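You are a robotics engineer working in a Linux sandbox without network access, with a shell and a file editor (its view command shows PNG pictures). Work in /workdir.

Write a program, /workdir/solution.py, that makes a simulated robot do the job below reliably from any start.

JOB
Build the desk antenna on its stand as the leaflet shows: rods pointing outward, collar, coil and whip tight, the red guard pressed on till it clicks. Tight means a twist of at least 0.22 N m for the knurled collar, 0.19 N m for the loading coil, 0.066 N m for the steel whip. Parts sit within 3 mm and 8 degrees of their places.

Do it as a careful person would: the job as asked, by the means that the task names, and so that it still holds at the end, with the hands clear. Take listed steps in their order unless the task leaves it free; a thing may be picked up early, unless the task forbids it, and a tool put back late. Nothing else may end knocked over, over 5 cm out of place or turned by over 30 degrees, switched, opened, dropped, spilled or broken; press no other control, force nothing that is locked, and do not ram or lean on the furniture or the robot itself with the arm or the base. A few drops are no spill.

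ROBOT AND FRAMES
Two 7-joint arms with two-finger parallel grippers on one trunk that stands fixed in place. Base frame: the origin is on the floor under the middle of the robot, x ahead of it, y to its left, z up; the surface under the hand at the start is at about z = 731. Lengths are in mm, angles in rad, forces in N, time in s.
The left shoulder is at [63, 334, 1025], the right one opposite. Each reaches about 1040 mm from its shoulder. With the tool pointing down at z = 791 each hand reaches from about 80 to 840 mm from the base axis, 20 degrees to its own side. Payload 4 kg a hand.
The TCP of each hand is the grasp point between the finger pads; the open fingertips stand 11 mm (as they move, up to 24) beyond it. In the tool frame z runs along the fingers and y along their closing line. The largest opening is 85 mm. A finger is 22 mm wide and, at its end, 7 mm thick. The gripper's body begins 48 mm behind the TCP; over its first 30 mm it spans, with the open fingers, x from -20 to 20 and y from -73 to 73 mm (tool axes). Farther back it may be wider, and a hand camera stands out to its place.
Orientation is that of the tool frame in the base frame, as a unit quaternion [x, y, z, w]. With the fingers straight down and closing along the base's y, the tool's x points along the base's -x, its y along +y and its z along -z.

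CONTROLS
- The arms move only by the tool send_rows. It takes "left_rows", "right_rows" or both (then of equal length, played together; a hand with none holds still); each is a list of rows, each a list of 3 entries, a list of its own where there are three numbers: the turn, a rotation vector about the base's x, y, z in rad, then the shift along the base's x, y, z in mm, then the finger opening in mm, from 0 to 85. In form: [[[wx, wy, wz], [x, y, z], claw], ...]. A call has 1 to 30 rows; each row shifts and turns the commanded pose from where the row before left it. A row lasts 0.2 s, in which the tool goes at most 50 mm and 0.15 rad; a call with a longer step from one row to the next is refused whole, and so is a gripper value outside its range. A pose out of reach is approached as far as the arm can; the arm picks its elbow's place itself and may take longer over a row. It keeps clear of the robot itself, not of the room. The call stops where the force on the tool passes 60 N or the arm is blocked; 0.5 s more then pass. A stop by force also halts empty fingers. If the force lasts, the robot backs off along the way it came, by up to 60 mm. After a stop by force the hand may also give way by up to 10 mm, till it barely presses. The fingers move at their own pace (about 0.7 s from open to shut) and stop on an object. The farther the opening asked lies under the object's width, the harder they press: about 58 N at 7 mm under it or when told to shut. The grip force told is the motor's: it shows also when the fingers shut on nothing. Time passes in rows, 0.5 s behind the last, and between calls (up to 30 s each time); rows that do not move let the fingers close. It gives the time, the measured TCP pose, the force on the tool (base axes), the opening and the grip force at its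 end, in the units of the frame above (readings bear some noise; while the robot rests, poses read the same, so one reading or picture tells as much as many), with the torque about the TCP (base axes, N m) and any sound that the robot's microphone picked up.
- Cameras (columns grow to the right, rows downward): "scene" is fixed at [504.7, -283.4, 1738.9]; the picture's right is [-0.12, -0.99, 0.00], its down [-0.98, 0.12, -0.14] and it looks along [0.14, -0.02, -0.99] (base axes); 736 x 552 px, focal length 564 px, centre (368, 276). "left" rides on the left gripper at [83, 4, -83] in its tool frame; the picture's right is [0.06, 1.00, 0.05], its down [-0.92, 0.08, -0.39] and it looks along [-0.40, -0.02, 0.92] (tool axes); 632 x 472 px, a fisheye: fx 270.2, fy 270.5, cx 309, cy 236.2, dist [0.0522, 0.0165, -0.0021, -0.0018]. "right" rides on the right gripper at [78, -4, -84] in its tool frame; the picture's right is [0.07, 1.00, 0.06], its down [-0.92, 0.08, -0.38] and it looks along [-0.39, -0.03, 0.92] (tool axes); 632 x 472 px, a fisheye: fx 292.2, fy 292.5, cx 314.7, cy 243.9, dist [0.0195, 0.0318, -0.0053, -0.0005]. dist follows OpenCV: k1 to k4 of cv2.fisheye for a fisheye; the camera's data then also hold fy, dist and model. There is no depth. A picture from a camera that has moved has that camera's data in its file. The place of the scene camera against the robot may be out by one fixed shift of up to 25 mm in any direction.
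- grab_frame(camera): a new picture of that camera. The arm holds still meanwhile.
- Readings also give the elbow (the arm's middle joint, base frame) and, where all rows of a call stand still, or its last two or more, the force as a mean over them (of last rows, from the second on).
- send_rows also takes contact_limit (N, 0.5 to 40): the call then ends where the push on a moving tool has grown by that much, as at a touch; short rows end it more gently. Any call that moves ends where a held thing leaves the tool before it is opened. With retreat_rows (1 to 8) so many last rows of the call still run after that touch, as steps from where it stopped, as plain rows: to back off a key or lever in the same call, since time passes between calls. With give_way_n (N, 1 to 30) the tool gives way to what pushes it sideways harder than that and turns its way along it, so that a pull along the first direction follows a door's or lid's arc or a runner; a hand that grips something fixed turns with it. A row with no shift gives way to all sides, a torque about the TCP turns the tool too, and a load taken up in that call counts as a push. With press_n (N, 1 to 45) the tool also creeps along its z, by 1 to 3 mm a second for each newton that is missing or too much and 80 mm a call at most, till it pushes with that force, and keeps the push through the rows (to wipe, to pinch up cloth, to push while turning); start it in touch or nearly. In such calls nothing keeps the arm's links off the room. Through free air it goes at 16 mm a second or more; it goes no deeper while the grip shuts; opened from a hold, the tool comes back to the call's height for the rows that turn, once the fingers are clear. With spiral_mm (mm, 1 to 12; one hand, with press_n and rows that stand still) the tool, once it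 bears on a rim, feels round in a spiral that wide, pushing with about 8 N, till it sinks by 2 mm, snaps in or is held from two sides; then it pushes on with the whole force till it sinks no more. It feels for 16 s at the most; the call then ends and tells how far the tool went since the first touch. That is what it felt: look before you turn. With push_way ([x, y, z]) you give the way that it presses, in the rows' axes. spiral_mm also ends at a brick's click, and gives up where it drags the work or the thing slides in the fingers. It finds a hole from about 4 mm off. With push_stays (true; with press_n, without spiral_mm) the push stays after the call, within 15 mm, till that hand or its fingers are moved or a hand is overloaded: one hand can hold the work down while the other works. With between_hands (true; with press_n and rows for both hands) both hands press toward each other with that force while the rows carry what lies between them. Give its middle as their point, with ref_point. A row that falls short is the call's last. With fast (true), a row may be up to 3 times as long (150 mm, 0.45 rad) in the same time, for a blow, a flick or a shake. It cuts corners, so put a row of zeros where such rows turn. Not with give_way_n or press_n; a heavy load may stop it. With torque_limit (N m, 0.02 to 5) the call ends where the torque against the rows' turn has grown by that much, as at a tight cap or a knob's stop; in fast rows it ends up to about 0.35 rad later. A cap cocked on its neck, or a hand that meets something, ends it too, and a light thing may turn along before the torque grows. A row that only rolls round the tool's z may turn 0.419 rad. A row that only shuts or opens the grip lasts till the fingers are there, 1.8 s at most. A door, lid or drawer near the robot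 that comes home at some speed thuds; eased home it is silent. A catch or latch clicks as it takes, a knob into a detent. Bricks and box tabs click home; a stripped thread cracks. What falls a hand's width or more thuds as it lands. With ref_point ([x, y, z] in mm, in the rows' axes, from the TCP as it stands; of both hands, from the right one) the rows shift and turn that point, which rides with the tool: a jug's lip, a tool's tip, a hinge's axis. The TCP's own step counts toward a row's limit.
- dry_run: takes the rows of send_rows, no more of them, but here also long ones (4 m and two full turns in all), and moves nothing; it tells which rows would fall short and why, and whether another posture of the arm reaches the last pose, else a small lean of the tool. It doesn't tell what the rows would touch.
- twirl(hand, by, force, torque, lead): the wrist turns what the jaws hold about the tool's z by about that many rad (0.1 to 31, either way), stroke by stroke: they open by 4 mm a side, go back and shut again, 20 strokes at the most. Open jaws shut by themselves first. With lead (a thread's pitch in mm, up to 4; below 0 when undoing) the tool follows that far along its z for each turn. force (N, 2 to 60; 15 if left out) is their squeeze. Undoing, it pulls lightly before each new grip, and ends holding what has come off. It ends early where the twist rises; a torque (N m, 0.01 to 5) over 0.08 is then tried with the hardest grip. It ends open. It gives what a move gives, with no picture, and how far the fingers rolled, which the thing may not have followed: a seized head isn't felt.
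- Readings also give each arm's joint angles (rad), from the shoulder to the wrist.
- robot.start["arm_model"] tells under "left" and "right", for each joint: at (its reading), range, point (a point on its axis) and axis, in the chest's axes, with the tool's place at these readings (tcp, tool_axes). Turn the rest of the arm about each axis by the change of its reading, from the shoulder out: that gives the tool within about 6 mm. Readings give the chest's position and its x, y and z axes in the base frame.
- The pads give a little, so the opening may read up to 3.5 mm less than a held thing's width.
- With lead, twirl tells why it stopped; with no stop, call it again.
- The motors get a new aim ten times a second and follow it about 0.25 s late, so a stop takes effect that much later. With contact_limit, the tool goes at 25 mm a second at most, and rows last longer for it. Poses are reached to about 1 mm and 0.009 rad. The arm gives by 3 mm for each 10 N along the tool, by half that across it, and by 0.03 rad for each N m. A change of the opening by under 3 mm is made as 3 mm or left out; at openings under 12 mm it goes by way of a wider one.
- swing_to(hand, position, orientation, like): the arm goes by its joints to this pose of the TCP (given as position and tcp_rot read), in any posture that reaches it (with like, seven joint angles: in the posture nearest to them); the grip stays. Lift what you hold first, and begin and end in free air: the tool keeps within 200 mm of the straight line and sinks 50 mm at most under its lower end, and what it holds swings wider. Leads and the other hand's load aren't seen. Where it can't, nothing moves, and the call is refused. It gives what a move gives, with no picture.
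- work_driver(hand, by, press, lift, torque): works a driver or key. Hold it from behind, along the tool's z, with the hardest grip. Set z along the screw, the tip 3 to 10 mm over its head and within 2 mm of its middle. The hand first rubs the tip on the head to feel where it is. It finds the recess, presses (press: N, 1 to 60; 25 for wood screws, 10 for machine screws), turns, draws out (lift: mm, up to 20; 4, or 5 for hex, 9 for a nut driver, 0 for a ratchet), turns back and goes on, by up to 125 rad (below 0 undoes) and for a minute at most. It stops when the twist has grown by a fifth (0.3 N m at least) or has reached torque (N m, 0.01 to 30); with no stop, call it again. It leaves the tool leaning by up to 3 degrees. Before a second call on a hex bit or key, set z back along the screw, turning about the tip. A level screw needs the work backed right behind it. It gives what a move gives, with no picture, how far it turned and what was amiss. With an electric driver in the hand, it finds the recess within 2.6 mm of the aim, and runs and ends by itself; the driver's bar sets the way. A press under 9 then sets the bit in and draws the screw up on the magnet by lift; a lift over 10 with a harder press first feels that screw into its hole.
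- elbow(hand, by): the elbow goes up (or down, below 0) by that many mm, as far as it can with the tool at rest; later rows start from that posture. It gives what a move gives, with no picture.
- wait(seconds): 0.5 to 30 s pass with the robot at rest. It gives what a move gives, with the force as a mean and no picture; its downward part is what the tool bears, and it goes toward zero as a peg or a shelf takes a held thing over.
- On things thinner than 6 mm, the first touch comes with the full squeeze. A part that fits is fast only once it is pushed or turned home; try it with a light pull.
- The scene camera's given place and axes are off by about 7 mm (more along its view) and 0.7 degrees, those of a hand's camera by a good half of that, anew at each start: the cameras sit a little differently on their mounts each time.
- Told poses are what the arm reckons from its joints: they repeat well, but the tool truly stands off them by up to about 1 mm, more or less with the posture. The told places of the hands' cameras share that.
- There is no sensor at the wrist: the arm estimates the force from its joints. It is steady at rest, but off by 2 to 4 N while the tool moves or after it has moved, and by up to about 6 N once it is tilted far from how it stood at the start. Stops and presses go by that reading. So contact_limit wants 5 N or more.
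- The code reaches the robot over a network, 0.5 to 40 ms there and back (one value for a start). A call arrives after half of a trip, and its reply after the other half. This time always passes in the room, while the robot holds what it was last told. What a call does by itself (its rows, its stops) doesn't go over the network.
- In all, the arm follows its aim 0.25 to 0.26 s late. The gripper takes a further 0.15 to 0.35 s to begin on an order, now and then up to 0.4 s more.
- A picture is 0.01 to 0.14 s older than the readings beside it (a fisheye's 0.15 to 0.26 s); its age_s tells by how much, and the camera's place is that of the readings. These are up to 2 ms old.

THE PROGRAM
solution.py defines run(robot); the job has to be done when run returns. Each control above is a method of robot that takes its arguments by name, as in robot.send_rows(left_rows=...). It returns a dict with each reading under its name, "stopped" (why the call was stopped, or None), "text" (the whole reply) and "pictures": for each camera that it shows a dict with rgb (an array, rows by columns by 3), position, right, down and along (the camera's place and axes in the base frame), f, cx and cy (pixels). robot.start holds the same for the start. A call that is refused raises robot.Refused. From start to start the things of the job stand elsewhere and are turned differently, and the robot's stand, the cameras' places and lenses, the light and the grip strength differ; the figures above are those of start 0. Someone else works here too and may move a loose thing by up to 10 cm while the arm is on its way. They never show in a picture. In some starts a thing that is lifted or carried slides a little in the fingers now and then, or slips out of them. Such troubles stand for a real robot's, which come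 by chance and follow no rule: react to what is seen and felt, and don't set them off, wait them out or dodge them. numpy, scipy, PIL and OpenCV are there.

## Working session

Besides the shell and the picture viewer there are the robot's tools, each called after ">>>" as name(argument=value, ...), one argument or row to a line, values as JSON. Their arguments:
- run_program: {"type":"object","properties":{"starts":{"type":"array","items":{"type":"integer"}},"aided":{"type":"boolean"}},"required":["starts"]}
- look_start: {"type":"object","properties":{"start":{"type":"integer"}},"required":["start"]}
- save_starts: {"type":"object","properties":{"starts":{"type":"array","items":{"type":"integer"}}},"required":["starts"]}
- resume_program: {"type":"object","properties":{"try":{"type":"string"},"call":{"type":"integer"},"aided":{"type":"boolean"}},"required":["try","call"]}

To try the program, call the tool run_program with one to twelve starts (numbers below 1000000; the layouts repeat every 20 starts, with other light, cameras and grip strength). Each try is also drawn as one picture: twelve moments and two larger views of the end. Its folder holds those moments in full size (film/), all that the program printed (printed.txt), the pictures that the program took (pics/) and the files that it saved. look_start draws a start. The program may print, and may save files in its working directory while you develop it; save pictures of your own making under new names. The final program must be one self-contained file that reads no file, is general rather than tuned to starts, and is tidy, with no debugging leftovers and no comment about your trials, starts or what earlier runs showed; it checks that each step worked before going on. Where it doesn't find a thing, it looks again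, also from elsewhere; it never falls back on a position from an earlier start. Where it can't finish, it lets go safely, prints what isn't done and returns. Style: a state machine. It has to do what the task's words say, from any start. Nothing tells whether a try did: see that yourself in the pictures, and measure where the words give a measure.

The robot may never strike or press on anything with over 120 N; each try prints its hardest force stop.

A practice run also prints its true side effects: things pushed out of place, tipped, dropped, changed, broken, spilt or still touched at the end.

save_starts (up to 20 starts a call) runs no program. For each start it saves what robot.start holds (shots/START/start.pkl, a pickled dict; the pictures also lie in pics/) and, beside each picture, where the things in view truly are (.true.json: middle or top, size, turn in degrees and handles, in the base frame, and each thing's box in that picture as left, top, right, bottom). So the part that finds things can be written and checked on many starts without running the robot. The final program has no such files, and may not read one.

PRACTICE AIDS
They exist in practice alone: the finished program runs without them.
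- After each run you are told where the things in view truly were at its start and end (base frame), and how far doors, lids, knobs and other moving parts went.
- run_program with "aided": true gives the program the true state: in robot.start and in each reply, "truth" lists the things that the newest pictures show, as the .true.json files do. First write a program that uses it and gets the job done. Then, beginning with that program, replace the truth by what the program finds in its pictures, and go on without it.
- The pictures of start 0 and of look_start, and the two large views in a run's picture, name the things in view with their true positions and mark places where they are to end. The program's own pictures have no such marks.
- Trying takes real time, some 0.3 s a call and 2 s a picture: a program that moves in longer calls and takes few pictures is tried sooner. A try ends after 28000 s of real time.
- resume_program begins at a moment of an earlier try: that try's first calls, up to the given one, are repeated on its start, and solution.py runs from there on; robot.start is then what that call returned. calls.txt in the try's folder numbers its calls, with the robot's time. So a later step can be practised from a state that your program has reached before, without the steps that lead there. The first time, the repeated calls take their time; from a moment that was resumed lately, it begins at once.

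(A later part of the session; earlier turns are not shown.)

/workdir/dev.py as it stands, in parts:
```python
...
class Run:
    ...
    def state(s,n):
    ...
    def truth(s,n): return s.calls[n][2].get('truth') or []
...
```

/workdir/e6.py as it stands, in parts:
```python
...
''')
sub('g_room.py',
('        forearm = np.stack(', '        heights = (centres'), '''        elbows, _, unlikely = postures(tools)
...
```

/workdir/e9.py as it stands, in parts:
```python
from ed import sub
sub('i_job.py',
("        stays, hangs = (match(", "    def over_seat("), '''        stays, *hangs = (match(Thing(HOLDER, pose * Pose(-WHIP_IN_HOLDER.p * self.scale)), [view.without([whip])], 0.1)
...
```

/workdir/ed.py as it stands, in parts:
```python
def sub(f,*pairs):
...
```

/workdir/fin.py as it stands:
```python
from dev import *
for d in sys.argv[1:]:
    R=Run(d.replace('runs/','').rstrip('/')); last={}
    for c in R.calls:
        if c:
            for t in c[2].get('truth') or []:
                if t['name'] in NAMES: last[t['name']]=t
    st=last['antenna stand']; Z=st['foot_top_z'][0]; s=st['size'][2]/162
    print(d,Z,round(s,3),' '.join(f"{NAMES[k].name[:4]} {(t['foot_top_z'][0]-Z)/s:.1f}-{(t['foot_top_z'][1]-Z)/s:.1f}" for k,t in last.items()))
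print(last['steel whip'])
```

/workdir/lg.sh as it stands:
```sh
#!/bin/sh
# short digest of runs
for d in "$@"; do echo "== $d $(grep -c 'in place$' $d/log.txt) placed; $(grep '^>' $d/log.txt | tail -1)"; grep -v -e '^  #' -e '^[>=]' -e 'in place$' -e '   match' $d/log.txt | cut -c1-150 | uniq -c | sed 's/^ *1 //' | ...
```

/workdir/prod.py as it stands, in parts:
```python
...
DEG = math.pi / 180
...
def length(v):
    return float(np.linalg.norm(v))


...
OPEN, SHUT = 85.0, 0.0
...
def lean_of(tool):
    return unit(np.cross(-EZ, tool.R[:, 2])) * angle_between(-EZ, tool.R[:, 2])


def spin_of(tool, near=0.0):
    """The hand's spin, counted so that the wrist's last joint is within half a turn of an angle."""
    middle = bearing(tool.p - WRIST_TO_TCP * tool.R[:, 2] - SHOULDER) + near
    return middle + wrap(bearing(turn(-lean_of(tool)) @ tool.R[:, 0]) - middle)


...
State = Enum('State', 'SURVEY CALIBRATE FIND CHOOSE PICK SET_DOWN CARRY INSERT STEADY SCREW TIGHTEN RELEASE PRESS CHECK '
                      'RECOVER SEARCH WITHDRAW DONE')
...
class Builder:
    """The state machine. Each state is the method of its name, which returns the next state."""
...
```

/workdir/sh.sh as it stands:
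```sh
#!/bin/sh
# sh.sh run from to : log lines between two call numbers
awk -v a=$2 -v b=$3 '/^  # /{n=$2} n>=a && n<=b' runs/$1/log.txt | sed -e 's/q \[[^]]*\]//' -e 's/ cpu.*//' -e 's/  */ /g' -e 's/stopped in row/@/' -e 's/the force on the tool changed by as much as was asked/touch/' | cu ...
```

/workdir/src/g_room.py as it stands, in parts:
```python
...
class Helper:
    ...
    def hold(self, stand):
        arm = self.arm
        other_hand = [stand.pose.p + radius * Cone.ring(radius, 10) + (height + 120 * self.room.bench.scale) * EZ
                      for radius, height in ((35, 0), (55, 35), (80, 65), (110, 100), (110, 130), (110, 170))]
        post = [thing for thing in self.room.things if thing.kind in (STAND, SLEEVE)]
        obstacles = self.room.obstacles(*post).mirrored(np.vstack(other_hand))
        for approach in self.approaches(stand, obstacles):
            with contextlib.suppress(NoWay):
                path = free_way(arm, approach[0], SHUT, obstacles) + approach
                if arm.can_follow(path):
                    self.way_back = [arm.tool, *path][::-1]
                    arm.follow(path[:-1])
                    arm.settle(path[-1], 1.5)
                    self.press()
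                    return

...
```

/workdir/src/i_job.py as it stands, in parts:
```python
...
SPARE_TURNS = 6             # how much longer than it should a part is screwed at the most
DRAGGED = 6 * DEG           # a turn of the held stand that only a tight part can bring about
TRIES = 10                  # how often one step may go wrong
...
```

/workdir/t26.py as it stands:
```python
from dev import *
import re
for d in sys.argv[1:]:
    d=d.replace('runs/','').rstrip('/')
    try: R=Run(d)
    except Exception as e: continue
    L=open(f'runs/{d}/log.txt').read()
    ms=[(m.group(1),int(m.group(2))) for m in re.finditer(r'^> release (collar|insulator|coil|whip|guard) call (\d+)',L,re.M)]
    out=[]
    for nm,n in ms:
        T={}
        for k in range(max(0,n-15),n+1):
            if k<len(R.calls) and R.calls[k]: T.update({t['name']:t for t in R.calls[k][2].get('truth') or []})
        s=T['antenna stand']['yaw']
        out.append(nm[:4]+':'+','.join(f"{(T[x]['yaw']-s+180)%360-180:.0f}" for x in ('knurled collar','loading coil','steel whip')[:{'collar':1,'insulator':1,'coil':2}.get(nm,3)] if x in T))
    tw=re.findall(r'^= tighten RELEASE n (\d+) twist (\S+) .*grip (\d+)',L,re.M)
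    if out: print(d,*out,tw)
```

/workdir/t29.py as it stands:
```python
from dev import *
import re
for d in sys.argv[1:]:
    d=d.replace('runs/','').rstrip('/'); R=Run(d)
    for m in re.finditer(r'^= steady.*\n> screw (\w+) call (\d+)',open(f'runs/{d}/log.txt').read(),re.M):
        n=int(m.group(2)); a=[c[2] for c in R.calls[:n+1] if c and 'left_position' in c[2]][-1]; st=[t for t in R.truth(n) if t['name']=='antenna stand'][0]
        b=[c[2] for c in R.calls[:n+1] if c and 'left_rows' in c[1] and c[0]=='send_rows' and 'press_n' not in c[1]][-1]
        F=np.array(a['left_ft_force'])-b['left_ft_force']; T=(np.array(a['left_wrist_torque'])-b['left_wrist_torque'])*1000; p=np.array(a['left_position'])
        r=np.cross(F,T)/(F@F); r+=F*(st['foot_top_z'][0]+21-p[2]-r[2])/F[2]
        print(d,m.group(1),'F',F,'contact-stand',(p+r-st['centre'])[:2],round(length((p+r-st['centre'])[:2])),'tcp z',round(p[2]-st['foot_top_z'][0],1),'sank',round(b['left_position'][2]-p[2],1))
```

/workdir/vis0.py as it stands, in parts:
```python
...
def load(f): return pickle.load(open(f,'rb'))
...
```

```bash
cd /workdir; cat > t30.py <<'E'
from dev import *
R=Run('022_start3')
for n in (471,478,600):
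    T=R.truth(n); st=[t for t in T if t['name']=='antenna stand'][0]
    print(n,[(t['name'],t['centre'],t['size'],t['tilt']) for t in T if 45<length((np.array(t['centre'])-st['centre'])[:2])<260 and 'rod' not in t['name']])
print([(t['name'],t['centre']) for t in T if 'rod' in t['name']])
E
python3 t30.py; W=200 ./sh.sh 022_start3 471 478; ls runs/022_start3/pics | head -12; ls runs/022_start3/film
```

```text
471 [('tip guard', [506.0, -244.0, 750.0], [13.0, 13.0, 17.0], 90), ('radial holder', [595.0, -478.0, 752.0], [154.0, 30.0, 18.0], 180)]
478 [('tip guard', [506.0, -244.0, 750.0], [13.0, 13.0, 17.0], 90), ('radial holder', [595.0, -478.0, 752.0], [154.0, 30.0, 18.0], 180)]
600 [('radial holder', [595.0, -478.0, 752.0], [154.0, 30.0, 18.0], 180)]
[('radial rod', [596.0, -234.0, 832.0]), ('radial rod', [639.0, -313.0, 832.0]), ('radial rod', [676.0, -191.0, 832.0]), ('radial rod', [719.0, -271.0, 832.0])]
 # 471 801.5 16 contact=7 [ 657.4 -252.6 927.9] F [0.2 1.9 1.7] T -0.1 w 24.8 29 @ 14 : touch | z892 y-81 t0
= lower above 4.3 [ 657.5 -253. 892.3]
> steady coil call 471
 # 474 LEFT 30 {} [619.5, -173.0, 813.0] [-1.4, -2.0, -1.5] [0.576, 1.016, 0.01, 1.642, -2.417, 0.646, 1.719] RF [0.0, 1.6, 1.9] None {}
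 # 475 LEFT 1 {} [628.0, -188.2, 803.0] [0.0, -1.8, 1.4] [0.59, 1.054, 0.009, 1.58, -2.416, 0.621, 1.702] RF [0.1, 1.7, 1.7] None {}
 # 476 LEFT 2 {} [636.7, -204.6, 793.3] [0.4, -1.5, 0.3] [0.588, 1.096, -0.016, 1.506, -2.407, 0.588, 1.705] RF [0.1, 1.7, 1.6] None {}
 # 477 LEFT 6 {'press_n': 30, 'push_stays': True} [635.1, -199.2, 784.1] [4.9, -3.1, 21.3] [0.616, 1.114, 0.03, 1.532, -2.473, 0.648, 1.766] RF [1.1, 1.5, 1.2] None {}
 # 478 pic
= locate_stand True [ 658.5 -253.4 743.6] stan[0.5 0.6 0.4] y-179 t0 
= stroke [180. -50.]
= steady 33 [635.1 199.2 784.1] z[ 4.5 7.5 -4.8] x[ 8.6 -2.1 4.7] F[ 4.9 3.1 21.3] q[0.616, 1.114, 0.03, 1.532, -2.473, 0.648, 1.766]
> screw coil call 478
505_right.json
505_right.png
513_right.json
513_right.png
518_right.json
518_right.png
527_right.json
527_right.png
533_right.json
533_right.png
545_right.json
545_right.png
00_753s.png
01_793s.png
02_835s.png
03_931s.png
04_981s.png
05_1033s.png
06_1091s.png
07_1149s.png
08_1210s.png
09_1342s.png
10_1414s.png
11_1467s.png
```

```bash
cd /workdir && python3 - <<'E'
from dev import *
R=Run('020_start3')
T={}
for n in range(0,460):
    if R.calls[n]:
        for t in R.calls[n][2].get('truth') or []: T[t['name']]=t
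print([(k,t['centre'],t['size']) for k,t in T.items() if 45<length((np.array(t['centre'])-[658,-253,0])[:2])<220 and 'rod' not in k])
from PIL import Image
im=Image.open('runs/022_start3/film/03_931s.png'); print(im.size)
E
```

```text
[('tip guard', [506.0, -244.0, 750.0], [13.0, 13.0, 17.0])]
(640, 400)
```

View /workdir/runs/022_start3/film/03_931s.png

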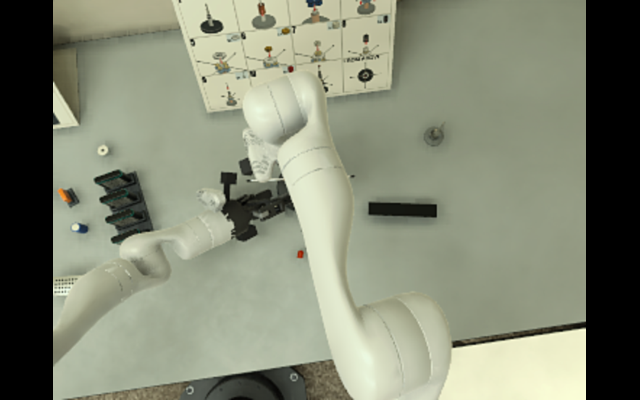

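```bash
cd /workdir && python3 - <<'E'
from dev import *
R=Run('022_start3'); print([R.calls[n][2].get('left_grip_width') for n in (471,477,550,722)])
from ed import sub
sub('g_room.py',"""                    self.way_back = [arm.tool, *path][::-1]
""","""                    self.way_back, arm.asked = [arm.tool, *path][::-1], SHUT
""")
sub('i_job.py',"DRAGGED = 6 * DEG           #","DRAGGED = 15 * DEG          #")
E
./build.sh dev; cat t14.py; grep -n "def \|^class " src/e_find.py src/d_sight.py | cut -c1-150
```

```text
[0.0, 84.3, 84.0, 0.0]
from dev import *
for n in (1,2,3,4,5,7,9,10):
    R=Run(f'014_start{n}')
    first=min(int(os.path.basename(f).split('_')[0]) for f in glob.glob(R.dir+'/snap/*_pick.pkl'))
    B=R.state(first); B.unsure=[]; B.mounted=[]; B.shunned=[]; B.put_aside=[]
    t=time.time(); s=B.choose(); print(n,s,B.part.kind.name,B.mounting,round(B.plan.cost,1),'t',round(time.time()-t,1),'stand',B.stand.pose.p,[(x.kind.name,int(length(middle_of(x,B.bench)-B.stand.pose.p))) for x in B.loose if length(middle_of(x,B.bench)-B.stand.pose.p)<150])
    # helper with antenna built
    hub=B.seats(STEPS[1])[0]
    ant=[Thing(SLEEVE,B.seats(STEPS[0])[0]),Thing(HUB,hub),*(Thing(ROD,p) for p in B.sockets(hub)),Thing(DISC,B.seats(STEPS[6])[0])]
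    B.room.things=[x for x in B.room.things if x.kind not in (SLEEVE,HUB,ROD,DISC,COLLAR)]+ant
    H=B.helper
    other_hand = [B.stand.pose.p + radius * Cone.ring(radius, 10) + (height + 120 * B.scale) * EZ for radius, height in ((35, 0), (55, 35), (80, 65), (110, 100), (110, 130), (110, 170))]
    post=[x for x in B.room.things if x.kind in (STAND,SLEEVE)]
    ob=B.room.obstacles(*post).mirrored(np.vstack(other_hand))
    t=time.time(); A=H.approaches(B.stand,ob); print('   approaches',len(A),round(time.time()-t,1))
    for a in A[:2]: print('    ',a[-1].p,'z',a[-1].R[:,2],'x',a[-1].R[:,0],'strain',strain([a[0],a[-1]],-0.5),'gap',ob.clearance(a,SHUT).min().round(1))
src/e_find.py:4:def match(thing, views, share=0.6):
src/e_find.py:11:def nearest_views(views, point, count):
src/e_find.py:16:def ring_response(rgb, radius):
src/e_find.py:23:def blobs(kind, view, allowed, count):
src/e_find.py:45:def resting(kind, up, yaw, bench):
src/e_find.py:51:def yaws(kind, up):
src/e_find.py:59:def guesses(kind, view, pixel, ups, height=0.0, count=2):
src/e_find.py:76:def middle_of(thing, bench):
src/e_find.py:80:def detect(kind, views, ups, allowed, count=5):
src/e_find.py:98:def reversed_copy(thing, bench):
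src/e_find.py:103:def outline_match(thing, views):
src/e_find.py:118:def stud_match(thing, views):
src/e_find.py:125:def orient(thing, views, freedoms):
src/e_find.py:132:def rests(kind):
src/e_find.py:139:def detect_anywhere(kind, views, known):
src/e_find.py:158:def settle_pose(thing, views):
src/e_find.py:180:def find_stand(views):
src/e_find.py:197:def square_up(stand, views):
src/e_find.py:204:def distinct(found, bench):
src/d_sight.py:8:def within_bench(x, y):
src/d_sight.py:12:def fingertip(opening):
src/d_sight.py:17:def finger_boxes(opening):
src/d_sight.py:26:class Bench:
src/d_sight.py:33:def sample(image, pixels):
src/d_sight.py:42:def grain_of(rgb):
src/d_sight.py:51:class View:
src/d_sight.py:54:    def __init__(self, picture, tool, opening, bench):
src/d_sight.py:67:    def table_colour(self):
src/d_sight.py:76:    def on_level(self, pixels, z):
src/d_sight.py:81:    def camera(self):
src/d_sight.py:84:    def project(self, points):
src/d_sight.py:91:    def rays(self, pixels):
src/d_sight.py:99:    def clear(self):
src/d_sight.py:111:    def without(self, things):
src/d_sight.py:124:    def eye(self, thing):
src/d_sight.py:128:    def edges(self, thing):
src/d_sight.py:137:    def contrast(self, pixels, normals, offsets):
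src/d_sight.py:145:    def nearest_edges(self, pixels, normals, reach):
src/d_sight.py:157:    def grain(self):
src/d_sight.py:161:    def bare(self):
src/d_sight.py:173:    def agreement(self, thing, shifts=np.zeros((1, 2)), share=0.6):
src/d_sight.py:193:def ramp(value, zero, one):
src/d_sight.py:200:def likeness(colour, rgb):
src/d_sight.py:222:def edge_terms(view, thing, reach):
src/d_sight.py:232:def robust_step(jacobian, offsets, weights, reach, stiffness):
src/d_sight.py:240:def twist_rates(points, rates, about):
src/d_sight.py:244:def moved(pose, twist, about):
src/d_sight.py:248:def fit_together(things, sights, freedoms, reaches, about=None):
src/d_sight.py:261:def fit(thing, views, freedoms, reaches=COARSE, about=None):
src/d_sight.py:266:def calibrate(bench, things, views, reaches, mount=True):
```

```bash
cd /workdir && cat > t31.py <<'E'
from dev import *
import prod
for run in ('020_start3','020_start4','020_start7','014_start1','014_start2','014_start5','014_start9','014_start10'):
    R=Run(run); first=min(int(os.path.basename(f).split('_')[0]) for f in glob.glob(R.dir+'/snap/*_pick.pkl')); B0=R.state(first)
    class Fake:
        class Refused(Exception): pass
        start=R.calls[0][2]
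        def __init__(s): s.a=dict(s.start); s.a['stopped']=None; s.n=0
        def send_rows(s,**k):
            for side in('left','right'):
                for w,d,g in k.get(side+'_rows',()):
                    assert length(w)<=.15 and length(d)<=50
                    s.a[side+'_position']=np.array(s.a[side+'_position'])+d; s.a[side+'_tcp_rot']=(Rotation.from_rotvec(w)*Rotation.from_quat(s.a[side+'_tcp_rot'])).as_quat(); s.a[side+'_grip_width']=g; s.n+=1
            return dict(s.a)
        def dry_run(s,**k): return {}
    F=Fake(); B=Builder(F); seen=[]
    B.arm.look=lambda: seen.append(B.arm.tool)
    prod.find_stand=lambda v:(vars(B.bench).update(vars(B0.bench)),B0.stand)[1]; prod.calibrate=lambda *a:0; prod.square_up=lambda *a:0; prod.match=lambda *a:1
    B.run(State.SURVEY,(State.FIND,)); print(run,F.n,len(seen),[(round(spin_of(t)/DEG),round(length(lean_of(t))/DEG)) for t in seen[7:]])
E
python3 t31.py
```

```text
020_start3 391 14 [(-102, 0), (-82, 27), (-22, 0), (8, 30), (58, 0), (98, 27), (158, 0)]
020_start4 389 14 [(-107, 0), (-87, 27), (-27, 0), (3, 30), (53, 0), (93, 27), (153, 0)]
020_start7 392 14 [(-102, 0), (-82, 27), (-22, 0), (8, 30), (58, 0), (98, 27), (158, 0)]
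014_start1 389 14 [(-118, 0), (-98, 27), (-38, 0), (-8, 30), (42, 0), (82, 27), (142, 0)]
014_start2 390 14 [(-108, 0), (-88, 27), (-28, 0), (2, 18), (52, 0), (92, 27), (152, 0)]
014_start5 388 14 [(-121, 0), (-101, 27), (-41, 0), (-11, 30), (39, 0), (79, 27), (139, 0)]
014_start9 386 14 [(-123, 0), (-103, 27), (-43, 0), (-13, 18), (37, 0), (77, 27), (137, 0)]
014_start10 387 14 [(-116, 0), (-96, 27), (-36, 0), (-6, 18), (44, 0), (84, 27), (144, 0)]
```

>>> run_program(
  starts=[1,2,5,8,10,18,6,11],
  aided=true,
)

```text
start 1: the program ran to its end; ended at 1420 s after 935 calls; force stops 0; side effects: none; picture: runs/023_start1/film.png
truly, at the start (base frame, mm): antenna stand middle [686.0, -423.0, 828.0], turned 10.0 degrees; copper sleeve middle [545.0, -357.0, 769.0], turned -114.0 degrees; cross hub middle [454.0, -204.0, 751.0], turned 26.0 degrees; radial rod middle [577.0, -766.0, 755.0], turned -81.0 degrees; radial rod middle [411.0, -672.0, 755.0], turned 24.0 degrees; radial rod middle [474.0, -885.0, 755.0], turned -117.0 degrees; radial rod middle [597.0, -560.0, 755.0], turned 115.0 degrees; clamp disc middle [690.0, -851.0, 749.0], turned -104.0 degrees; insulator middle [808.0, -226.0, 751.0], turned -4.0 degrees; knurled collar middle [640.0, -236.0, 749.0], turned 142.0 degrees; loading coil middle [557.0, -189.0, 755.0], turned 160.0 degrees; steel whip middle [678.0, -731.0, 797.0], turned -169.0 degrees; tip guard middle [447.0, -395.0, 749.0], turned -149.0 degrees; training pack middle [590.0, -13.0, 781.0], turned -119.0 degrees; training pack middle [628.0, -34.0, 781.0], turned -119.0 degrees; training pack middle [665.0, -54.0, 781.0], turned -119.0 degrees
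truly, at the end (base frame, mm): 
The antenna is built.

start 2: the program ran to its end; ended at 929 s after 634 calls; force stops 0; side effects: none; picture: runs/023_start2/film.png
truly, at the start (base frame, mm): antenna stand middle [497.0, -319.0, 806.0], turned 178.0 degrees; copper sleeve middle [466.0, -523.0, 755.0], turned 121.0 degrees; cross hub middle [782.0, -212.0, 739.0], turned -100.0 degrees; radial rod middle [603.0, -500.0, 742.0], turned -171.0 degrees; radial rod middle [743.0, -574.0, 742.0], turned -87.0 degrees; radial rod middle [650.0, -596.0, 742.0], turned 46.0 degrees; radial rod middle [744.0, -337.0, 742.0], turned -139.0 degrees; clamp disc middle [449.0, -93.0, 737.0], turned -161.0 degrees; insulator middle [777.0, -31.0, 739.0], turned -16.0 degrees; knurled collar middle [554.0, -122.0, 737.0], turned -38.0 degrees; loading coil middle [483.0, -189.0, 742.0], turned 50.0 degrees; steel whip middle [812.0, -543.0, 779.0], turned 62.0 degrees; tip guard middle [698.0, -533.0, 737.0], turned 86.0 degrees; radial holder middle [524.0, -556.0, 739.0], turned -93.0 degrees; training pack middle [597.0, 91.0, 773.0], turned -112.0 degrees; training pack middle [640.0, 74.0, 773.0], turned -112.0 degrees
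truly, at the end (base frame, mm): antenna stand middle [496.0, -317.0, 806.0], turned 180.0 degrees; copper sleeve middle [496.0, -316.0, 775.0], turned -46.0 degrees; cross hub middle [496.0, -317.0, 810.0], turned -1.0 degrees; radial rod middle [498.0, -253.0, 818.0], turned 88.0 degrees; radial rod middle [433.0, -315.0, 818.0], turned 178.0 degrees; radial rod middle [559.0, -318.0, 818.0], turned -2.0 degrees; radial rod middle [494.0, -379.0, 818.0], turned -91.0 degrees; clamp disc middle [496.0, -316.0, 836.0], turned 121.0 degrees; insulator middle [496.0, -317.0, 865.0], turned -17.0 degrees; knurled collar middle [496.0, -317.0, 850.0], turned 51.0 degrees; loading coil middle [483.0, -189.0, 742.0], turned 50.0 degrees; steel whip middle [812.0, -543.0, 779.0], turned 62.0 degrees; tip guard middle [698.0, -533.0, 737.0], turned 86.0 degrees; radial holder middle [524.0, -556.0, 739.0], turned -93.0 degrees; cooling fan middle [602.0, 299.0, 750.0], turned -124.0 degrees; power supply middle [469.0, 228.0, 748.0], turned -85.0 degrees
Stopped: no free way for the arm. Not done: coil, whip, guard

start 5: the program ran to its end; ended at 1284 s after 815 calls; force stops 0; side effects: none; picture: runs/023_start5/film.png
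truly, at the start (base frame, mm): antenna stand middle [674.0, -459.0, 816.0], turned -34.0 degrees; copper sleeve middle [537.0, -391.0, 765.0], turned -16.0 degrees; cross hub middle [674.0, -252.0, 749.0], turned 88.0 degrees; radial rod middle [549.0, -236.0, 752.0], turned 7.0 degrees; radial rod middle [459.0, -459.0, 752.0], turned -131.0 degrees; radial rod middle [673.0, -712.0, 752.0], turned 175.0 degrees; radial rod middle [335.0, -704.0, 752.0], turned -134.0 degrees; clamp disc middle [417.0, -140.0, 747.0], turned 98.0 degrees; insulator middle [743.0, -157.0, 749.0], turned 169.0 degrees; knurled collar middle [536.0, -162.0, 747.0], turned 165.0 degrees; loading coil middle [738.0, -336.0, 752.0], turned -85.0 degrees; steel whip middle [741.0, -593.0, 789.0], turned -31.0 degrees; tip guard middle [528.0, -324.0, 747.0], turned 82.0 degrees; training pack middle [594.0, -39.0, 784.0], turned -75.0 degrees; training pack middle [640.0, -27.0, 784.0], turned -75.0 degrees; training pack middle [686.0, -15.0, 784.0], turned -75.0 degrees
truly, at the end (base frame, mm): antenna stand middle [671.0, -455.0, 816.0], turned -32.0 degrees; copper sleeve middle [671.0, -455.0, 785.0], turned 133.0 degrees; cross hub middle [671.0, -455.0, 820.0], turned 58.0 degrees; radial rod middle [705.0, -402.0, 828.0], turned 58.0 degrees; radial rod middle [619.0, -421.0, 827.0], turned 148.0 degrees; radial rod middle [724.0, -489.0, 828.0], turned -33.0 degrees; radial rod middle [638.0, -508.0, 828.0], turned -122.0 degrees; clamp disc middle [670.0, -455.0, 846.0], turned -11.0 degrees; insulator middle [671.0, -455.0, 874.0], turned 94.0 degrees; knurled collar middle [671.0, -455.0, 859.0], turned -59.0 degrees; loading coil middle [671.0, -455.0, 907.0], turned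 -94.0 degrees; steel whip middle [671.0, -455.0, 967.0], turned -77.0 degrees; tip guard middle [671.0, -455.0, 1009.0], turned 116.0 degrees; radial holder middle [506.0, -628.0, 749.0], turned -83.0 degrees; whip holder middle [741.0, -592.0, 749.0], turned -68.0 degrees; cooling fan middle [644.0, 207.0, 760.0], turned -121.0 degrees
The antenna is built.

start 8: the program ran to its end; ended at 1451 s after 1105 calls; force stops 0; side effects: none; picture: runs/023_start8/film.png
truly, at the start (base frame, mm): antenna stand middle [710.0, -550.0, 817.0], turned -93.0 degrees; copper sleeve middle [662.0, -346.0, 766.0], turned -50.0 degrees; cross hub middle [695.0, -183.0, 751.0], turned 132.0 degrees; radial rod middle [516.0, -693.0, 754.0], turned -110.0 degrees; radial rod middle [578.0, -453.0, 754.0], turned -90.0 degrees; radial rod middle [354.0, -603.0, 754.0], turned -137.0 degrees; radial rod middle [448.0, -383.0, 754.0], turned -119.0 degrees; clamp disc middle [495.0, -216.0, 749.0], turned -109.0 degrees; insulator middle [576.0, -363.0, 751.0], turned 5.0 degrees; knurled collar middle [530.0, -153.0, 749.0], turned -155.0 degrees; loading coil middle [511.0, -387.0, 754.0], turned 90.0 degrees; steel whip middle [689.0, -729.0, 791.0], turned -61.0 degrees; tip guard middle [685.0, -428.0, 749.0], turned -84.0 degrees; radial holder middle [468.0, -634.0, 751.0], turned -94.0 degrees; training pack middle [642.0, -92.0, 785.0], turned -59.0 degrees; power supply middle [536.0, 155.0, 760.0], turned -91.0 degrees
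truly, at the end (base frame, mm): antenna stand middle [720.0, -564.0, 817.0], turned 131.0 degrees; copper sleeve middle [721.0, -564.0, 787.0], turned 144.0 degrees; cross hub middle [720.0, -564.0, 821.0], turned -143.0 degrees; radial rod middle [756.0, -615.0, 829.0], turned -55.0 degrees; radial rod middle [770.0, -528.0, 828.0], turned 36.0 degrees; radial rod middle [669.0, -600.0, 828.0], turned -145.0 degrees; radial rod middle [684.0, -514.0, 828.0], turned 125.0 degrees; clamp disc middle [719.0, -564.0, 847.0], turned -46.0 degrees; insulator middle [719.0, -565.0, 875.0], turned -17.0 degrees; knurled collar middle [720.0, -564.0, 860.0], turned -108.0 degrees; loading coil middle [720.0, -564.0, 907.0], turned -114.0 degrees; steel whip middle [720.0, -564.0, 966.0], turned -74.0 degrees; tip guard middle [720.0, -564.0, 1007.0], turned -155.0 degrees; radial holder middle [468.0, -634.0, 751.0], turned -94.0 degrees; whip holder middle [689.0, -729.0, 751.0], turned -87.0 degrees; power supply middle [536.0, 155.0, 760.0], turned -91.0 degrees
The antenna is built.

start 10: the program ran to its end; ended at 1330 s after 878 calls; force stops 0; side effects: none; picture: runs/023_start10/film.png
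truly, at the start (base frame, mm): antenna stand middle [464.0, -380.0, 817.0], turned 147.0 degrees; copper sleeve middle [428.0, -472.0, 763.0], turned -37.0 degrees; cross hub middle [581.0, -433.0, 746.0], turned -23.0 degrees; radial rod middle [683.0, -310.0, 750.0], turned -109.0 degrees; radial rod middle [628.0, -548.0, 750.0], turned -20.0 degrees; radial rod middle [711.0, -425.0, 750.0], turned 136.0 degrees; radial rod middle [515.0, -725.0, 750.0], turned -167.0 degrees; clamp disc middle [440.0, -37.0, 744.0], turned 148.0 degrees; insulator middle [501.0, -211.0, 746.0], turned -37.0 degrees; knurled collar middle [543.0, -195.0, 744.0], turned 121.0 degrees; loading coil middle [687.0, -196.0, 750.0], turned -54.0 degrees; steel whip middle [601.0, -654.0, 789.0], turned -133.0 degrees; tip guard middle [586.0, -360.0, 744.0], turned 124.0 degrees; training pack middle [624.0, 5.0, 783.0], turned -54.0 degrees; radial holder middle [483.0, -607.0, 746.0], turned -91.0 degrees; power supply middle [482.0, 181.0, 754.0], turned -148.0 degrees
truly, at the end (base frame, mm): antenna stand middle [463.0, -378.0, 817.0], turned 148.0 degrees; copper sleeve middle [464.0, -379.0, 785.0], turned 36.0 degrees; cross hub middle [463.0, -379.0, 821.0], turned -32.0 degrees; radial rod middle [428.0, -436.0, 829.0], turned -122.0 degrees; radial rod middle [519.0, -416.0, 829.0], turned -34.0 degrees; radial rod middle [499.0, -323.0, 829.0], turned 58.0 degrees; radial rod middle [407.0, -344.0, 829.0], turned 148.0 degrees; clamp disc middle [463.0, -379.0, 849.0], turned -21.0 degrees; insulator middle [463.0, -379.0, 879.0], turned 174.0 degrees; knurled collar middle [463.0, -378.0, 863.0], turned 26.0 degrees; loading coil middle [463.0, -378.0, 913.0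], turned 113.0 degrees; steel whip middle [463.0, -378.0, 976.0], turned 46.0 degrees; tip guard middle [463.0, -378.0, 1021.0], turned -124.0 degrees; radial holder middle [483.0, -607.0, 746.0], turned -91.0 degrees; whip holder middle [601.0, -654.0, 746.0], turned -103.0 degrees; cooling fan middle [601.0, 228.0, 757.0], turned -117.0 degrees
The antenna is built.

start 18: the program ran to its end; ended at 595 s after 364 calls; force stops 0; side effects: none; picture: runs/023_start18/film.png
truly, at the start (base frame, mm): antenna stand middle [733.0, -341.0, 828.0], turned -115.0 degrees; copper sleeve middle [443.0, -452.0, 772.0], turned 43.0 degrees; cross hub middle [455.0, -361.0, 754.0], turned 156.0 degrees; radial rod middle [528.0, -705.0, 758.0], turned 179.0 degrees; radial rod middle [577.0, -448.0, 758.0], turned 42.0 degrees; radial rod middle [731.0, -558.0, 758.0], turned 176.0 degrees; radial rod middle [554.0, -563.0, 759.0], turned 51.0 degrees; clamp disc middle [781.0, -189.0, 752.0], turned 141.0 degrees; insulator middle [571.0, -354.0, 754.0], turned -87.0 degrees; knurled collar middle [652.0, -596.0, 752.0], turned 145.0 degrees; loading coil middle [503.0, -65.0, 758.0], turned -154.0 degrees; steel whip middle [728.0, -656.0, 799.0], turned -121.0 degrees; tip guard middle [592.0, -246.0, 752.0], turned -99.0 degrees; radial holder middle [550.0, -578.0, 754.0], turned -56.0 degrees; training pack middle [646.0, -9.0, 791.0], turned -121.0 degrees; power supply middle [577.0, 133.0, 763.0], turned -127.0 degrees
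truly, at the end (base frame, mm): antenna stand middle [733.0, -341.0, 828.0], turned -115.0 degrees; copper sleeve middle [734.0, -341.0, 794.0], turned -161.0 degrees; cross hub middle [733.0, -341.0, 833.0], turned 69.0 degrees; radial rod middle [668.0, -317.0, 841.0], turned 160.0 degrees; radial rod middle [709.0, -406.0, 841.0], turned -111.0 degrees; radial rod middle [798.0, -365.0, 841.0], turned -20.0 degrees; radial rod middle [756.0, -276.0, 841.0], turned 71.0 degrees; clamp disc middle [781.0, -189.0, 752.0], turned 141.0 degrees; insulator middle [571.0, -354.0, 754.0], turned -87.0 degrees; knurled collar middle [652.0, -596.0, 752.0], turned 145.0 degrees; loading coil middle [503.0, -65.0, 758.0], turned -154.0 degrees; steel whip middle [728.0, -656.0, 799.0], turned -121.0 degrees; tip guard middle [592.0, -246.0, 752.0], turned -99.0 degrees; radial holder middle [550.0, -578.0, 754.0], turned -56.0 degrees; whip holder middle [728.0, -656.0, 754.0], turned -123.0 degrees; leaflet middle [911.0, -555.0, 871.0], turned -99.0 degrees
Stopped: no way to take hold of the disc. Not done: disc, collar, insulator, coil, whip, guard

start 6: the program ran to its end; ended at 1252 s after 795 calls; force stops 0; side effects: none; picture: runs/023_start6/film.png
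truly, at the start (base frame, mm): antenna stand middle [562.0, -307.0, 820.0], turned -26.0 degrees; copper sleeve middle [644.0, 29.0, 767.0], turned -30.0 degrees; cross hub middle [434.0, -276.0, 751.0], turned 89.0 degrees; radial rod middle [669.0, -410.0, 754.0], turned -86.0 degrees; radial rod middle [492.0, -412.0, 754.0], turned 180.0 degrees; radial rod middle [713.0, -405.0, 754.0], turned -77.0 degrees; radial rod middle [617.0, -568.0, 754.0], turned 129.0 degrees; clamp disc middle [665.0, -128.0, 749.0], turned -152.0 degrees; insulator middle [556.0, -160.0, 751.0], turned -165.0 degrees; knurled collar middle [375.0, -116.0, 749.0], turned -48.0 degrees; loading coil middle [701.0, -267.0, 754.0], turned -168.0 degrees; steel whip middle [744.0, -552.0, 792.0], turned -51.0 degrees; tip guard middle [438.0, -470.0, 749.0], turned -168.0 degrees; training pack middle [527.0, 18.0, 783.0], turned -44.0 degrees; training pack middle [558.0, 49.0, 783.0], turned -44.0 degrees; training pack middle [588.0, 80.0, 783.0], turned -44.0 degrees
truly, at the end (base frame, mm): antenna stand middle [560.0, -301.0, 820.0], turned -25.0 degrees; copper sleeve middle [560.0, -301.0, 788.0], turned -25.0 degrees; cross hub middle [560.0, -300.0, 824.0], turned 65.0 degrees; radial rod middle [619.0, -329.0, 832.0], turned -26.0 degrees; radial rod middle [588.0, -242.0, 832.0], turned 64.0 degrees; radial rod middle [502.0, -272.0, 832.0], turned 154.0 degrees; radial rod middle [533.0, -359.0, 831.0], turned -115.0 degrees; clamp disc middle [561.0, -301.0, 851.0], turned 41.0 degrees; insulator middle [560.0, -301.0, 880.0], turned 179.0 degrees; knurled collar middle [560.0, -301.0, 864.0], turned 42.0 degrees; loading coil middle [560.0, -301.0, 913.0], turned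 -123.0 degrees; steel whip middle [560.0, -301.0, 975.0], turned -48.0 degrees; tip guard middle [560.0, -301.0, 1018.0], turned 71.0 degrees; radial holder middle [540.0, -528.0, 751.0], turned -84.0 degrees; cooling fan middle [540.0, 298.0, 761.0], turned -87.0 degrees; power supply middle [440.0, 249.0, 760.0], turned -75.0 degrees
The antenna is built.

start 11: the program ran to its end; ended at 1463 s after 884 calls; force stops 0; side effects: none; picture: runs/023_start11/film.png
truly, at the start (base frame, mm): antenna stand middle [679.0, -483.0, 827.0], turned 177.0 degrees; copper sleeve middle [494.0, -519.0, 769.0], turned -102.0 degrees; cross hub middle [624.0, -173.0, 751.0], turned -154.0 degrees; radial rod middle [498.0, -281.0, 755.0], turned 76.0 degrees; radial rod middle [343.0, -717.0, 755.0], turned -92.0 degrees; radial rod middle [299.0, -566.0, 755.0], turned 176.0 degrees; radial rod middle [651.0, -686.0, 755.0], turned -115.0 degrees; clamp disc middle [682.0, -308.0, 748.0], turned -73.0 degrees; insulator middle [573.0, -297.0, 751.0], turned 156.0 degrees; knurled collar middle [722.0, -379.0, 748.0], turned -34.0 degrees; loading coil middle [603.0, -385.0, 755.0], turned -2.0 degrees; steel whip middle [576.0, -754.0, 797.0], turned -151.0 degrees; tip guard middle [728.0, -655.0, 748.0], turned 2.0 degrees; training pack middle [628.0, -14.0, 782.0], turned -111.0 degrees; training pack middle [669.0, -29.0, 782.0], turned -111.0 degrees; radial holder middle [515.0, -693.0, 751.0], turned -161.0 degrees
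truly, at the end (base frame, mm): antenna stand middle [675.0, -479.0, 827.0], turned 169.0 degrees; copper sleeve middle [675.0, -479.0, 792.0], turned 50.0 degrees; cross hub middle [675.0, -479.0, 832.0], turned -12.0 degrees; radial rod middle [661.0, -550.0, 840.0], turned -102.0 degrees; radial rod middle [691.0, -410.0, 840.0], turned 78.0 degrees; radial rod middle [745.0, -495.0, 841.0], turned -12.0 degrees; radial rod middle [605.0, -465.0, 840.0], turned 168.0 degrees; clamp disc middle [675.0, -479.0, 862.0], turned -10.0 degrees; insulator middle [675.0, -480.0, 894.0], turned 66.0 degrees; knurled collar middle [675.0, -479.0, 877.0], turned 111.0 degrees; loading coil middle [675.0, -479.0, 931.0], turned 135.0 degrees; steel whip middle [674.0, -479.0, 999.0], turned 114.0 degrees; tip guard middle [674.0, -479.0, 1047.0], turned -132.0 degrees; radial holder middle [515.0, -693.0, 751.0], turned -161.0 degrees; whip holder middle [575.0, -754.0, 751.0], turned -84.0 degrees
The antenna is built.
```

```bash
cd /workdir; N=8 ./lg.sh runs/023*; python3 t26.py runs/023*; python3 t29.py runs/023* | cut -c5-; python3 fin.py runs/023* | cut -c5-16,95-
```

```text
== runs/023_start1 12 placed; > withdraw guard call 933 cpu 112 wall 2092
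whip, carry: the part slipped out of the fingers
! SLID whip call 602 [  25.4  -14.7 -179.8] t90
whip, carry: the part slipped out of the fingers
! SLID whip call 630 [  6.2 -10.  -43.9] t90
whip, set_down: the part slipped out of the fingers
! SLID whip call 659 [ -76.4  -84.5 -265.2] t90
whip, carry: the part slipped out of the fingers
The antenna is built.
== runs/023_start10 12 placed; > withdraw guard call 876 cpu 105 wall 2054
! SLID rod call 147 [ 1.4  0.  -4.5] t4
! SLID rod call 171 [ -13.1   49.4 -131.7] t1
rod, carry: the part slipped out of the fingers
! SLID collar call 248 [ 1.9 -0.2  0.7] t0
! SLID insulator call 439 [0.7 0.7 3.8] t0
! SLID whip call 608 [ 1.8  1.  -0.2] t0
      4 guard, press: the guard does not click
The antenna is built.
== runs/023_start11 12 placed; > withdraw guard call 882 cpu 204 wall 2018
sleeve, check: the part does not show in its place
The antenna is built.
== runs/023_start18 6 placed; > withdraw disc call 362 cpu 133 wall 653
! SLID sleeve call 76 [-0.7 -1.4 -1.4] t0
      2 disc, pick: no free way for the arm
      3 disc, choose: no way to take hold of the disc
disc, pick: no free way for the arm
disc, choose: no way to take hold of the disc
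disc, pick: no free way for the arm
      3 disc, choose: no way to take hold of the disc
Stopped: no way to take hold of the disc. Not done: disc, collar, insulator, coil, whip, guard
== runs/023_start2 9 placed; > withdraw coil call 632 cpu 130 wall 1210
     11 coil, pick: no free way for the arm
Stopped: no free way for the arm. Not done: coil, whip, guard
== runs/023_start5 12 placed; > withdraw guard call 813 cpu 102 wall 2003
! SLID coil call 417 [-14.3  24.8 -49.3] t90
coil, set_down: the part slipped out of the fingers
! SLID whip call 585 [-0.4  0.5 -2.1] t0
      2 guard, press: the guard does not click
The antenna is built.
== runs/023_start6 12 placed; > withdraw guard call 793 cpu 123 wall 1841
! SLID rod call 171 [-0.5 -1.1 -3.9] t3
guard, pick: the guard is no longer where it was
The antenna is built.
== runs/023_start8 12 placed; > withdraw guard call 1103 cpu 133 wall 1944
sleeve, pick: the sleeve is no longer where it was
! SLID coil call 499 [  2.7 -16.6 -54.7] t90
coil, set_down: the part slipped out of the fingers
whip, pick: the fingers shut to 21 mm instead of 15
The antenna is built.
start1 collar F [ 6.8 -5.6 21.2] contact-stand [-33.95  20.39] 40 tcp z 42.2 sank 8.9
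start1 coil F [-0.5 -1.3  1.9] contact-stand [-163.56  148.05] 221 tcp z 42.2 sank 7.5
/023_start1 6.8-120.8 insu 134.8-153.6 coll 120.8-134.8 coil 152.6-204.1 whip 196.6-289.4 guar 279.1-297.8
/023_start1006.3-120.5 insu 134.7-152.9 coll 120.5-134.7 coil 152.9-203.5 whip 196.4-288.6 guar 278.4-296.7
/023_start1106.4-120.6 insu 134.7-152.6 coll 120.6-134.7 coil 152.6-204.4 whip 196.8-289.2 guar 278.8-297.6
/023_start18.0-13.6 insu 0.0-17.5 coll 0.0-13.6 coil 0.0-26.2 whip 5.8-98.0 guar 0.0-13.6
/023_start2 6.6-120.4 insu 134.3-152.4 coll 120.4-134.3 coil 0.0-26.6 whip 6.4-98.1 guar 0.0-13.9
/023_start5 5.5-120.4 insu 134.3-152.4 coll 120.4-134.3 coil 152.4-203.6 whip 195.0-287.8 guar 278.2-296.3
/023_start6 5.9-120.5 insu 134.0-151.6 coll 119.4-134.0 coil 151.6-203.5 whip 195.2-287.7 guar 277.3-296.0
/023_start8 .6-120.7 insu 134.8-153.3 coll 120.7-134.8 coil 153.3-204.4 whip 196.8-289.2 guar 279.4-297.9
me': 'steel 4.0, 'tilt': 0, 'foot_top_z': [923.0, 1008.0]}Traceback (most recent call last):
  File "/workdir/t26.py", line 14, in <module>
    s=T['antenna stand']['yaw']
      ~^^^^^^^^^^^^^^^^^
KeyError: 'antenna stand'
Traceback (most recent call last):
  File "/workdir/t29.py", line 6, in <module>
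    n=int(m.group(2)); a=[c[2] for c in R.calls[:n+1] if c and 'left_position' in c[2]][-1]; st=[t for t in R.truth(n) if t['name']=='antenna stand'][0]
                                                                                                ~~~~~~~~~~~~~~~~~~~~~~~~~~~~~~~~~~~~~~~~~~~~~~~~~~~~~^^^
IndexError: list index out of range
```

```bash
cd /workdir && sed -n '/^class Run/,/^def /p' dev.py; for s in 1 2 5 6 8 10 11; do echo "-- $s"; grep -h '^= steady\|^= tighten REL' runs/023_start$s/log.txt | sed 's/= steady \([0-9]*\).* F\[/H\1 [/; s/ q\[.*//; s/= tighten RELEASE//; s/ last3 [^ ]*//; s/ [a-z]*\[[^]]*\] y[-0-9]* t[0-9]* stan\[[^]]*\]//; s/  */ /g' | paste -s -d'|' ; done
```

```text
class Run:
    def __init__(s,name):
        s.dir='runs/'+name; s.calls=[]; f=open(s.dir+'/replies.pkl','rb')
        while True:
            try: s.calls.append(pickle.load(f))
            except Exception: break
        import re; m=re.search(r"^RESUME='.*/(\d+)_",open(s.dir+'/solution.py').read(),re.M); s.off=int(m.group(1)) if m else 0
        s.calls=[None]*s.off+s.calls
        g=[i for i,c in enumerate(s.calls) if c and c[0]=='grab_frame']; fs=sorted(glob.glob(s.dir+'/pics/*_right.png'),key=lambda f:int(f.split('/')[-1].split('_')[0]))
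        s.pics=dict(zip(g,fs[len(fs)-len(g):]))
    def state(s,n):
        fs=sorted(glob.glob(s.dir+'/snap/*.pkl'),key=lambda f:(int(f.split('/')[-1].split('_')[0]),os.path.getmtime(f))); f=[f for f in fs if int(f.split('/')[-1].split('_')[0])<=n][-1]
        class U(pickle.Unpickler):
            def persistent_load(u,i): return globals()[i]
        d,things,asked=U(open(f,'rb')).load()
        class R: start=[c for c in s.calls[:n+1] if c and 'right_position' in c[2]][-1][2]
        R.dry_run=lambda *a,**k:{}
        B=Builder(R()); vars(B.bench).update(vars(d.pop('bench'))); vars(B).update(d); B.room.things=things; B.arm.asked=asked
        z=np.load(s.dir+'/snap/room.npz'); B.room.clutter,B.room.bare=z['c'],z['b']; return B
    def view(s,n,bench):
        p=dict(s.calls[n][2]['pictures']['right']); p['rgb']=cv2.imread(s.pics[n])[...,::-1]
        l=[c for c in s.calls[:n+1] if c and 'right_position' in c[2]][-1][2]
        return View(p,Pose(np.array(l['right_position']),Rotation.from_quat(l['right_tcp_rot']).as_matrix()),l['right_grip_width'],bench)
    def truth(s,n): return s.calls[n][2].get('truth') or []
def whole(v,things=(),k=1.0):
-- 1
H31 [ 6.3 6.2 20.4]| n 2 twist 0.37 sd 0.058 grip 50 y10 t0|H31 [ 0.4 1.4 -0.6]| n 3 twist 0.51 sd 0.080 grip 50 y10 t0|H31 [ 1.2 2.3 -0.8]| n 2 twist 0.42 sd 0.092 grip 50 
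-- 2
H40 [ 4.9 7.5 27.9]| n 11 twist 0.28 sd 0.074 grip 51 y180 t0
-- 5
H37 [ 7.4 2.5 22.5]| n 4 twist 0.43 sd 0.051 grip 30 y-33 t0|H37 [ 8.2 4.4 22.4]| n 1 twist 0.64 sd 0.057 grip 30 y-33 t0|H37 [ 7.5 3.2 23.1]| n 11 twist 0.20 sd 0.067 grip 30 y-32 t0
-- 6
H48 [ 3.5 8.6 22.1]| n 4 twist 0.42 sd 0.056 grip 74 y-26 t0|H34 [ 3.3 7.1 22.3]| n 2 twist 0.55 sd 0.051 grip 74 y-26 t0|H34 [ 3.9 6.9 21.2]| n 2 twist 0.42 sd 0.055 grip 73 y-25 t0
-- 8
H0 [-0.3 -0.7 0.5]| n 21 twist 0.28 sd 0.063 grip 50 y-136 t0|H0 [-0.3 -0.7 0.5]| n 73 twist 0.15 sd 0.076 grip 50 y-170 t0|H0 [-0.3 -0.7 0.5]| n 5 twist 0.24 sd 0.084 grip 50 y131 t0
-- 10
H31 [ 0.3 4.1 22.8]| n 3 twist 0.54 sd 0.050 grip 81 y147 t0|H31 [-0.2 1.7 22. ]| n 2 twist 0.56 sd 0.052 grip 81 y148 t0|H31 [ 0.7 4.7 22.7]| n 1 twist 0.57 sd 0.069 grip 81 y148 t0
-- 11
H37 [ 2.4 -1.3 -1.7]| n 2 twist 0.60 sd 0.074 grip 67 y178 t0|H36 [ 5. -2.1 -2.3]| n 5 twist 0.30 sd 0.061 grip 67 y169 t0|H36 [ 8.6 9.1 19.9]| n 3 twist 0.33 sd 0.070 grip 67 y169 t0
```

```bash
cd /workdir && python3 - <<'E'
import re
s=open('dev.py').read()
s=s.replace("""    def truth(s,n): return s.calls[n][2].get('truth') or []""","""    def truth(s,n):
        T=list(s.calls[n][2].get('truth') or [])
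        for c in s.calls[:n][::-1]:
            if c and any(t['name']=='antenna stand' for t in T): break
            if c: T+=[t for t in c[2].get('truth') or [] if t['name']=='antenna stand']
        return T""")
open('dev.py','w').write(s)
E
grep -B4 '^= steady' runs/023_start1/log.txt >/dev/null; for s in 1 11; do grep -h "LEFT 6 {'press" runs/023_start$s/log.txt | sed "s/{'press_n': 30, 'push_stays': True}//; s/RF \[[^]]*\]//; s/, / /g" | cut -c1-260 | awk 'NR<=7'; grep -c "LEFT 6 {'press" runs/023_start$s/log.txt; done
```

```text
  # 235 LEFT 6  [628.5 -394.9 784.6] [7.2 -6.8 15.9] [1.257 1.503 0.49 0.735 1.456 0.48 -1.73]  None {}
  # 236 LEFT 6  [628.0 -394.8 784.1] [0.7 0.1 -1.6] [1.272 1.52 0.527 0.737 1.477 0.49 -1.796]  stopped in row 6 (left hand): the arm was blocked (hand on something outside); the commanded pose is now the measured one {}
  # 237 LEFT 6  [626.8 -394.1 783.2] [6.3 -6.2 20.4] [1.293 1.548 0.585 0.749 1.529 0.499 -1.923]  None {}
  # 242 LEFT 6  [626.3 -393.7 782.8] [1.2 -1.1 -1.7] [1.304 1.562 0.613 0.752 1.546 0.51 -1.976]  stopped in row 6 (left hand): the arm was blocked (hand on something outside); the commanded pose is now the measured one {}
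  # 243 LEFT 6  [625.4 -392.5 781.7] [8.9 -7.9 19.8] [1.318 1.59 0.653 0.754 1.587 0.532 -2.073]  None {}
  # 244 LEFT 6  [624.9 -392.0 781.8] [1.3 -0.8 -0.8] [1.323 1.588 0.661 0.764 1.595 0.527 -2.093]  stopped in row 6 (left hand): the arm was blocked (hand on something outside); the commanded pose is now the measured one {}
  # 254 LEFT 6  [624.7 -390.9 782.1] [10.1 -8.8 20.7] [1.326 1.587 0.665 0.775 1.602 0.524 -2.119]  None {}
21
  # 360 LEFT 6  [633.4 -440.3 785.9] [8.1 -3.4 13.1] [1.138 1.459 0.517 0.641 0.302 0.072 -0.391]  None {}
  # 361 LEFT 6  [632.9 -439.8 785.5] [1.6 1.0 -2.6] [1.176 1.475 0.625 0.682 0.251 0.003 -0.449]  stopped in row 6 (left hand): the arm was blocked (hand on something outside); the commanded pose is now the measured one {}
  # 362 LEFT 6  [632.0 -439.0 784.8] [2.4 1.3 -1.7] [1.225 1.51 0.775 0.731 0.152 -0.082 -0.506]  stopped in row 6 (left hand): the arm was blocked (hand on something outside); the commanded pose is now the measured one {}
  # 367 LEFT 6  [630.8 -437.7 783.9] [13.5 -4.5 20.4] [1.264 1.55 0.895 0.768 0.049 -0.15 -0.536]  None {}
  # 368 LEFT 6  [630.5 -437.3 783.7] [1.7 1.4 -1.2] [1.279 1.567 0.942 0.78 -0.003 -0.173 -0.538]  stopped in row 6 (left hand): the arm was blocked (hand on something outside); the commanded pose is now the measured one {}
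  # 369 LEFT 6  [629.5 -436.2 783.0] [10.3 -4.7 19.4] [1.306 1.609 1.033 0.803 -0.11 -0.22 -0.543]  None {}
  # 378 LEFT 6  [628.5 -435.3 782.5] [1.4 1.3 -1.6] [1.321 1.628 1.072 0.819 -0.171 -0.244 -0.532]  stopped in row 6 (left hand): the arm was blocked (hand on something outside); the commanded pose is now the measured one {}
29
```

```bash
cd /workdir; ls shots | tr '\n' ' '; python3 - <<'E'
import json,glob,numpy as np,os
for s in sorted(map(int,os.listdir('/workdir/shots'))):
    T={}
    for f in glob.glob(f'/workdir/shots/{s}/pics/*.true.json'):
        j=json.load(open(f)); j=j if isinstance(j,list) else j.get('things',j)
        for t in j: T[t['name']]=t
    t=T.get('antenna stand')
    if t: c=np.array(t.get('centre') or t.get('middle')); print(s,c[:2].astype(int),'L',int(np.hypot(*(c[:2]-[63,334]))),'R',int(np.hypot(*(c[:2]-[63,-334]))),end=' | ')
E
```

```text
0 1 10 11 12 13 14 15 16 17 18 19 2 3 4 5 6 7 8 9 0 [607 -20] L 649 R 628 | 1 [ 686 -423] L 980 R 629 | 2 [ 497 -319] L 784 R 434 | 3 [ 658 -255] L 837 R 600 | 4 [ 740 -297] L 925 R 678 | 5 [ 674 -459] L 1001 R 623 | 6 [ 562 -307] L 812 R 499 | 7 [ 734 -236] L 880 R 678 | 8 [ 710 -550] L 1095 R 682 | 9 [ 463 -427] L 859 R 410 | 10 [ 464 -380] L 818 R 403 | 11 [ 679 -483] L 1023 R 633 | 12 [ 602 -389] L 901 R 541 | 13 [ 482 -269] L 734 R 424 | 14 [ 656 -274] L 849 R 596 | 15 [ 676 -398] L 954 R 616 | 16 [ 616 -303] L 843 R 553 | 17 [ 667 -349] L 911 R 604 | 18 [ 733 -341] L 951 R 670 | 19 [ 701 -430] L 995 R 645 | 
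```

>>> save_starts(
  starts=[28,48,22,38],
)

```text
shots/28: start.pkl, pics/000_scene.true.json, pics/000_right.true.json, pics/000_left.true.json
shots/48: start.pkl, pics/000_scene.true.json, pics/000_right.true.json, pics/000_left.true.json
shots/22: start.pkl, pics/000_scene.true.json, pics/000_right.true.json, pics/000_left.true.json
shots/38: start.pkl, pics/000_scene.true.json, pics/000_right.true.json, pics/000_left.true.json
```

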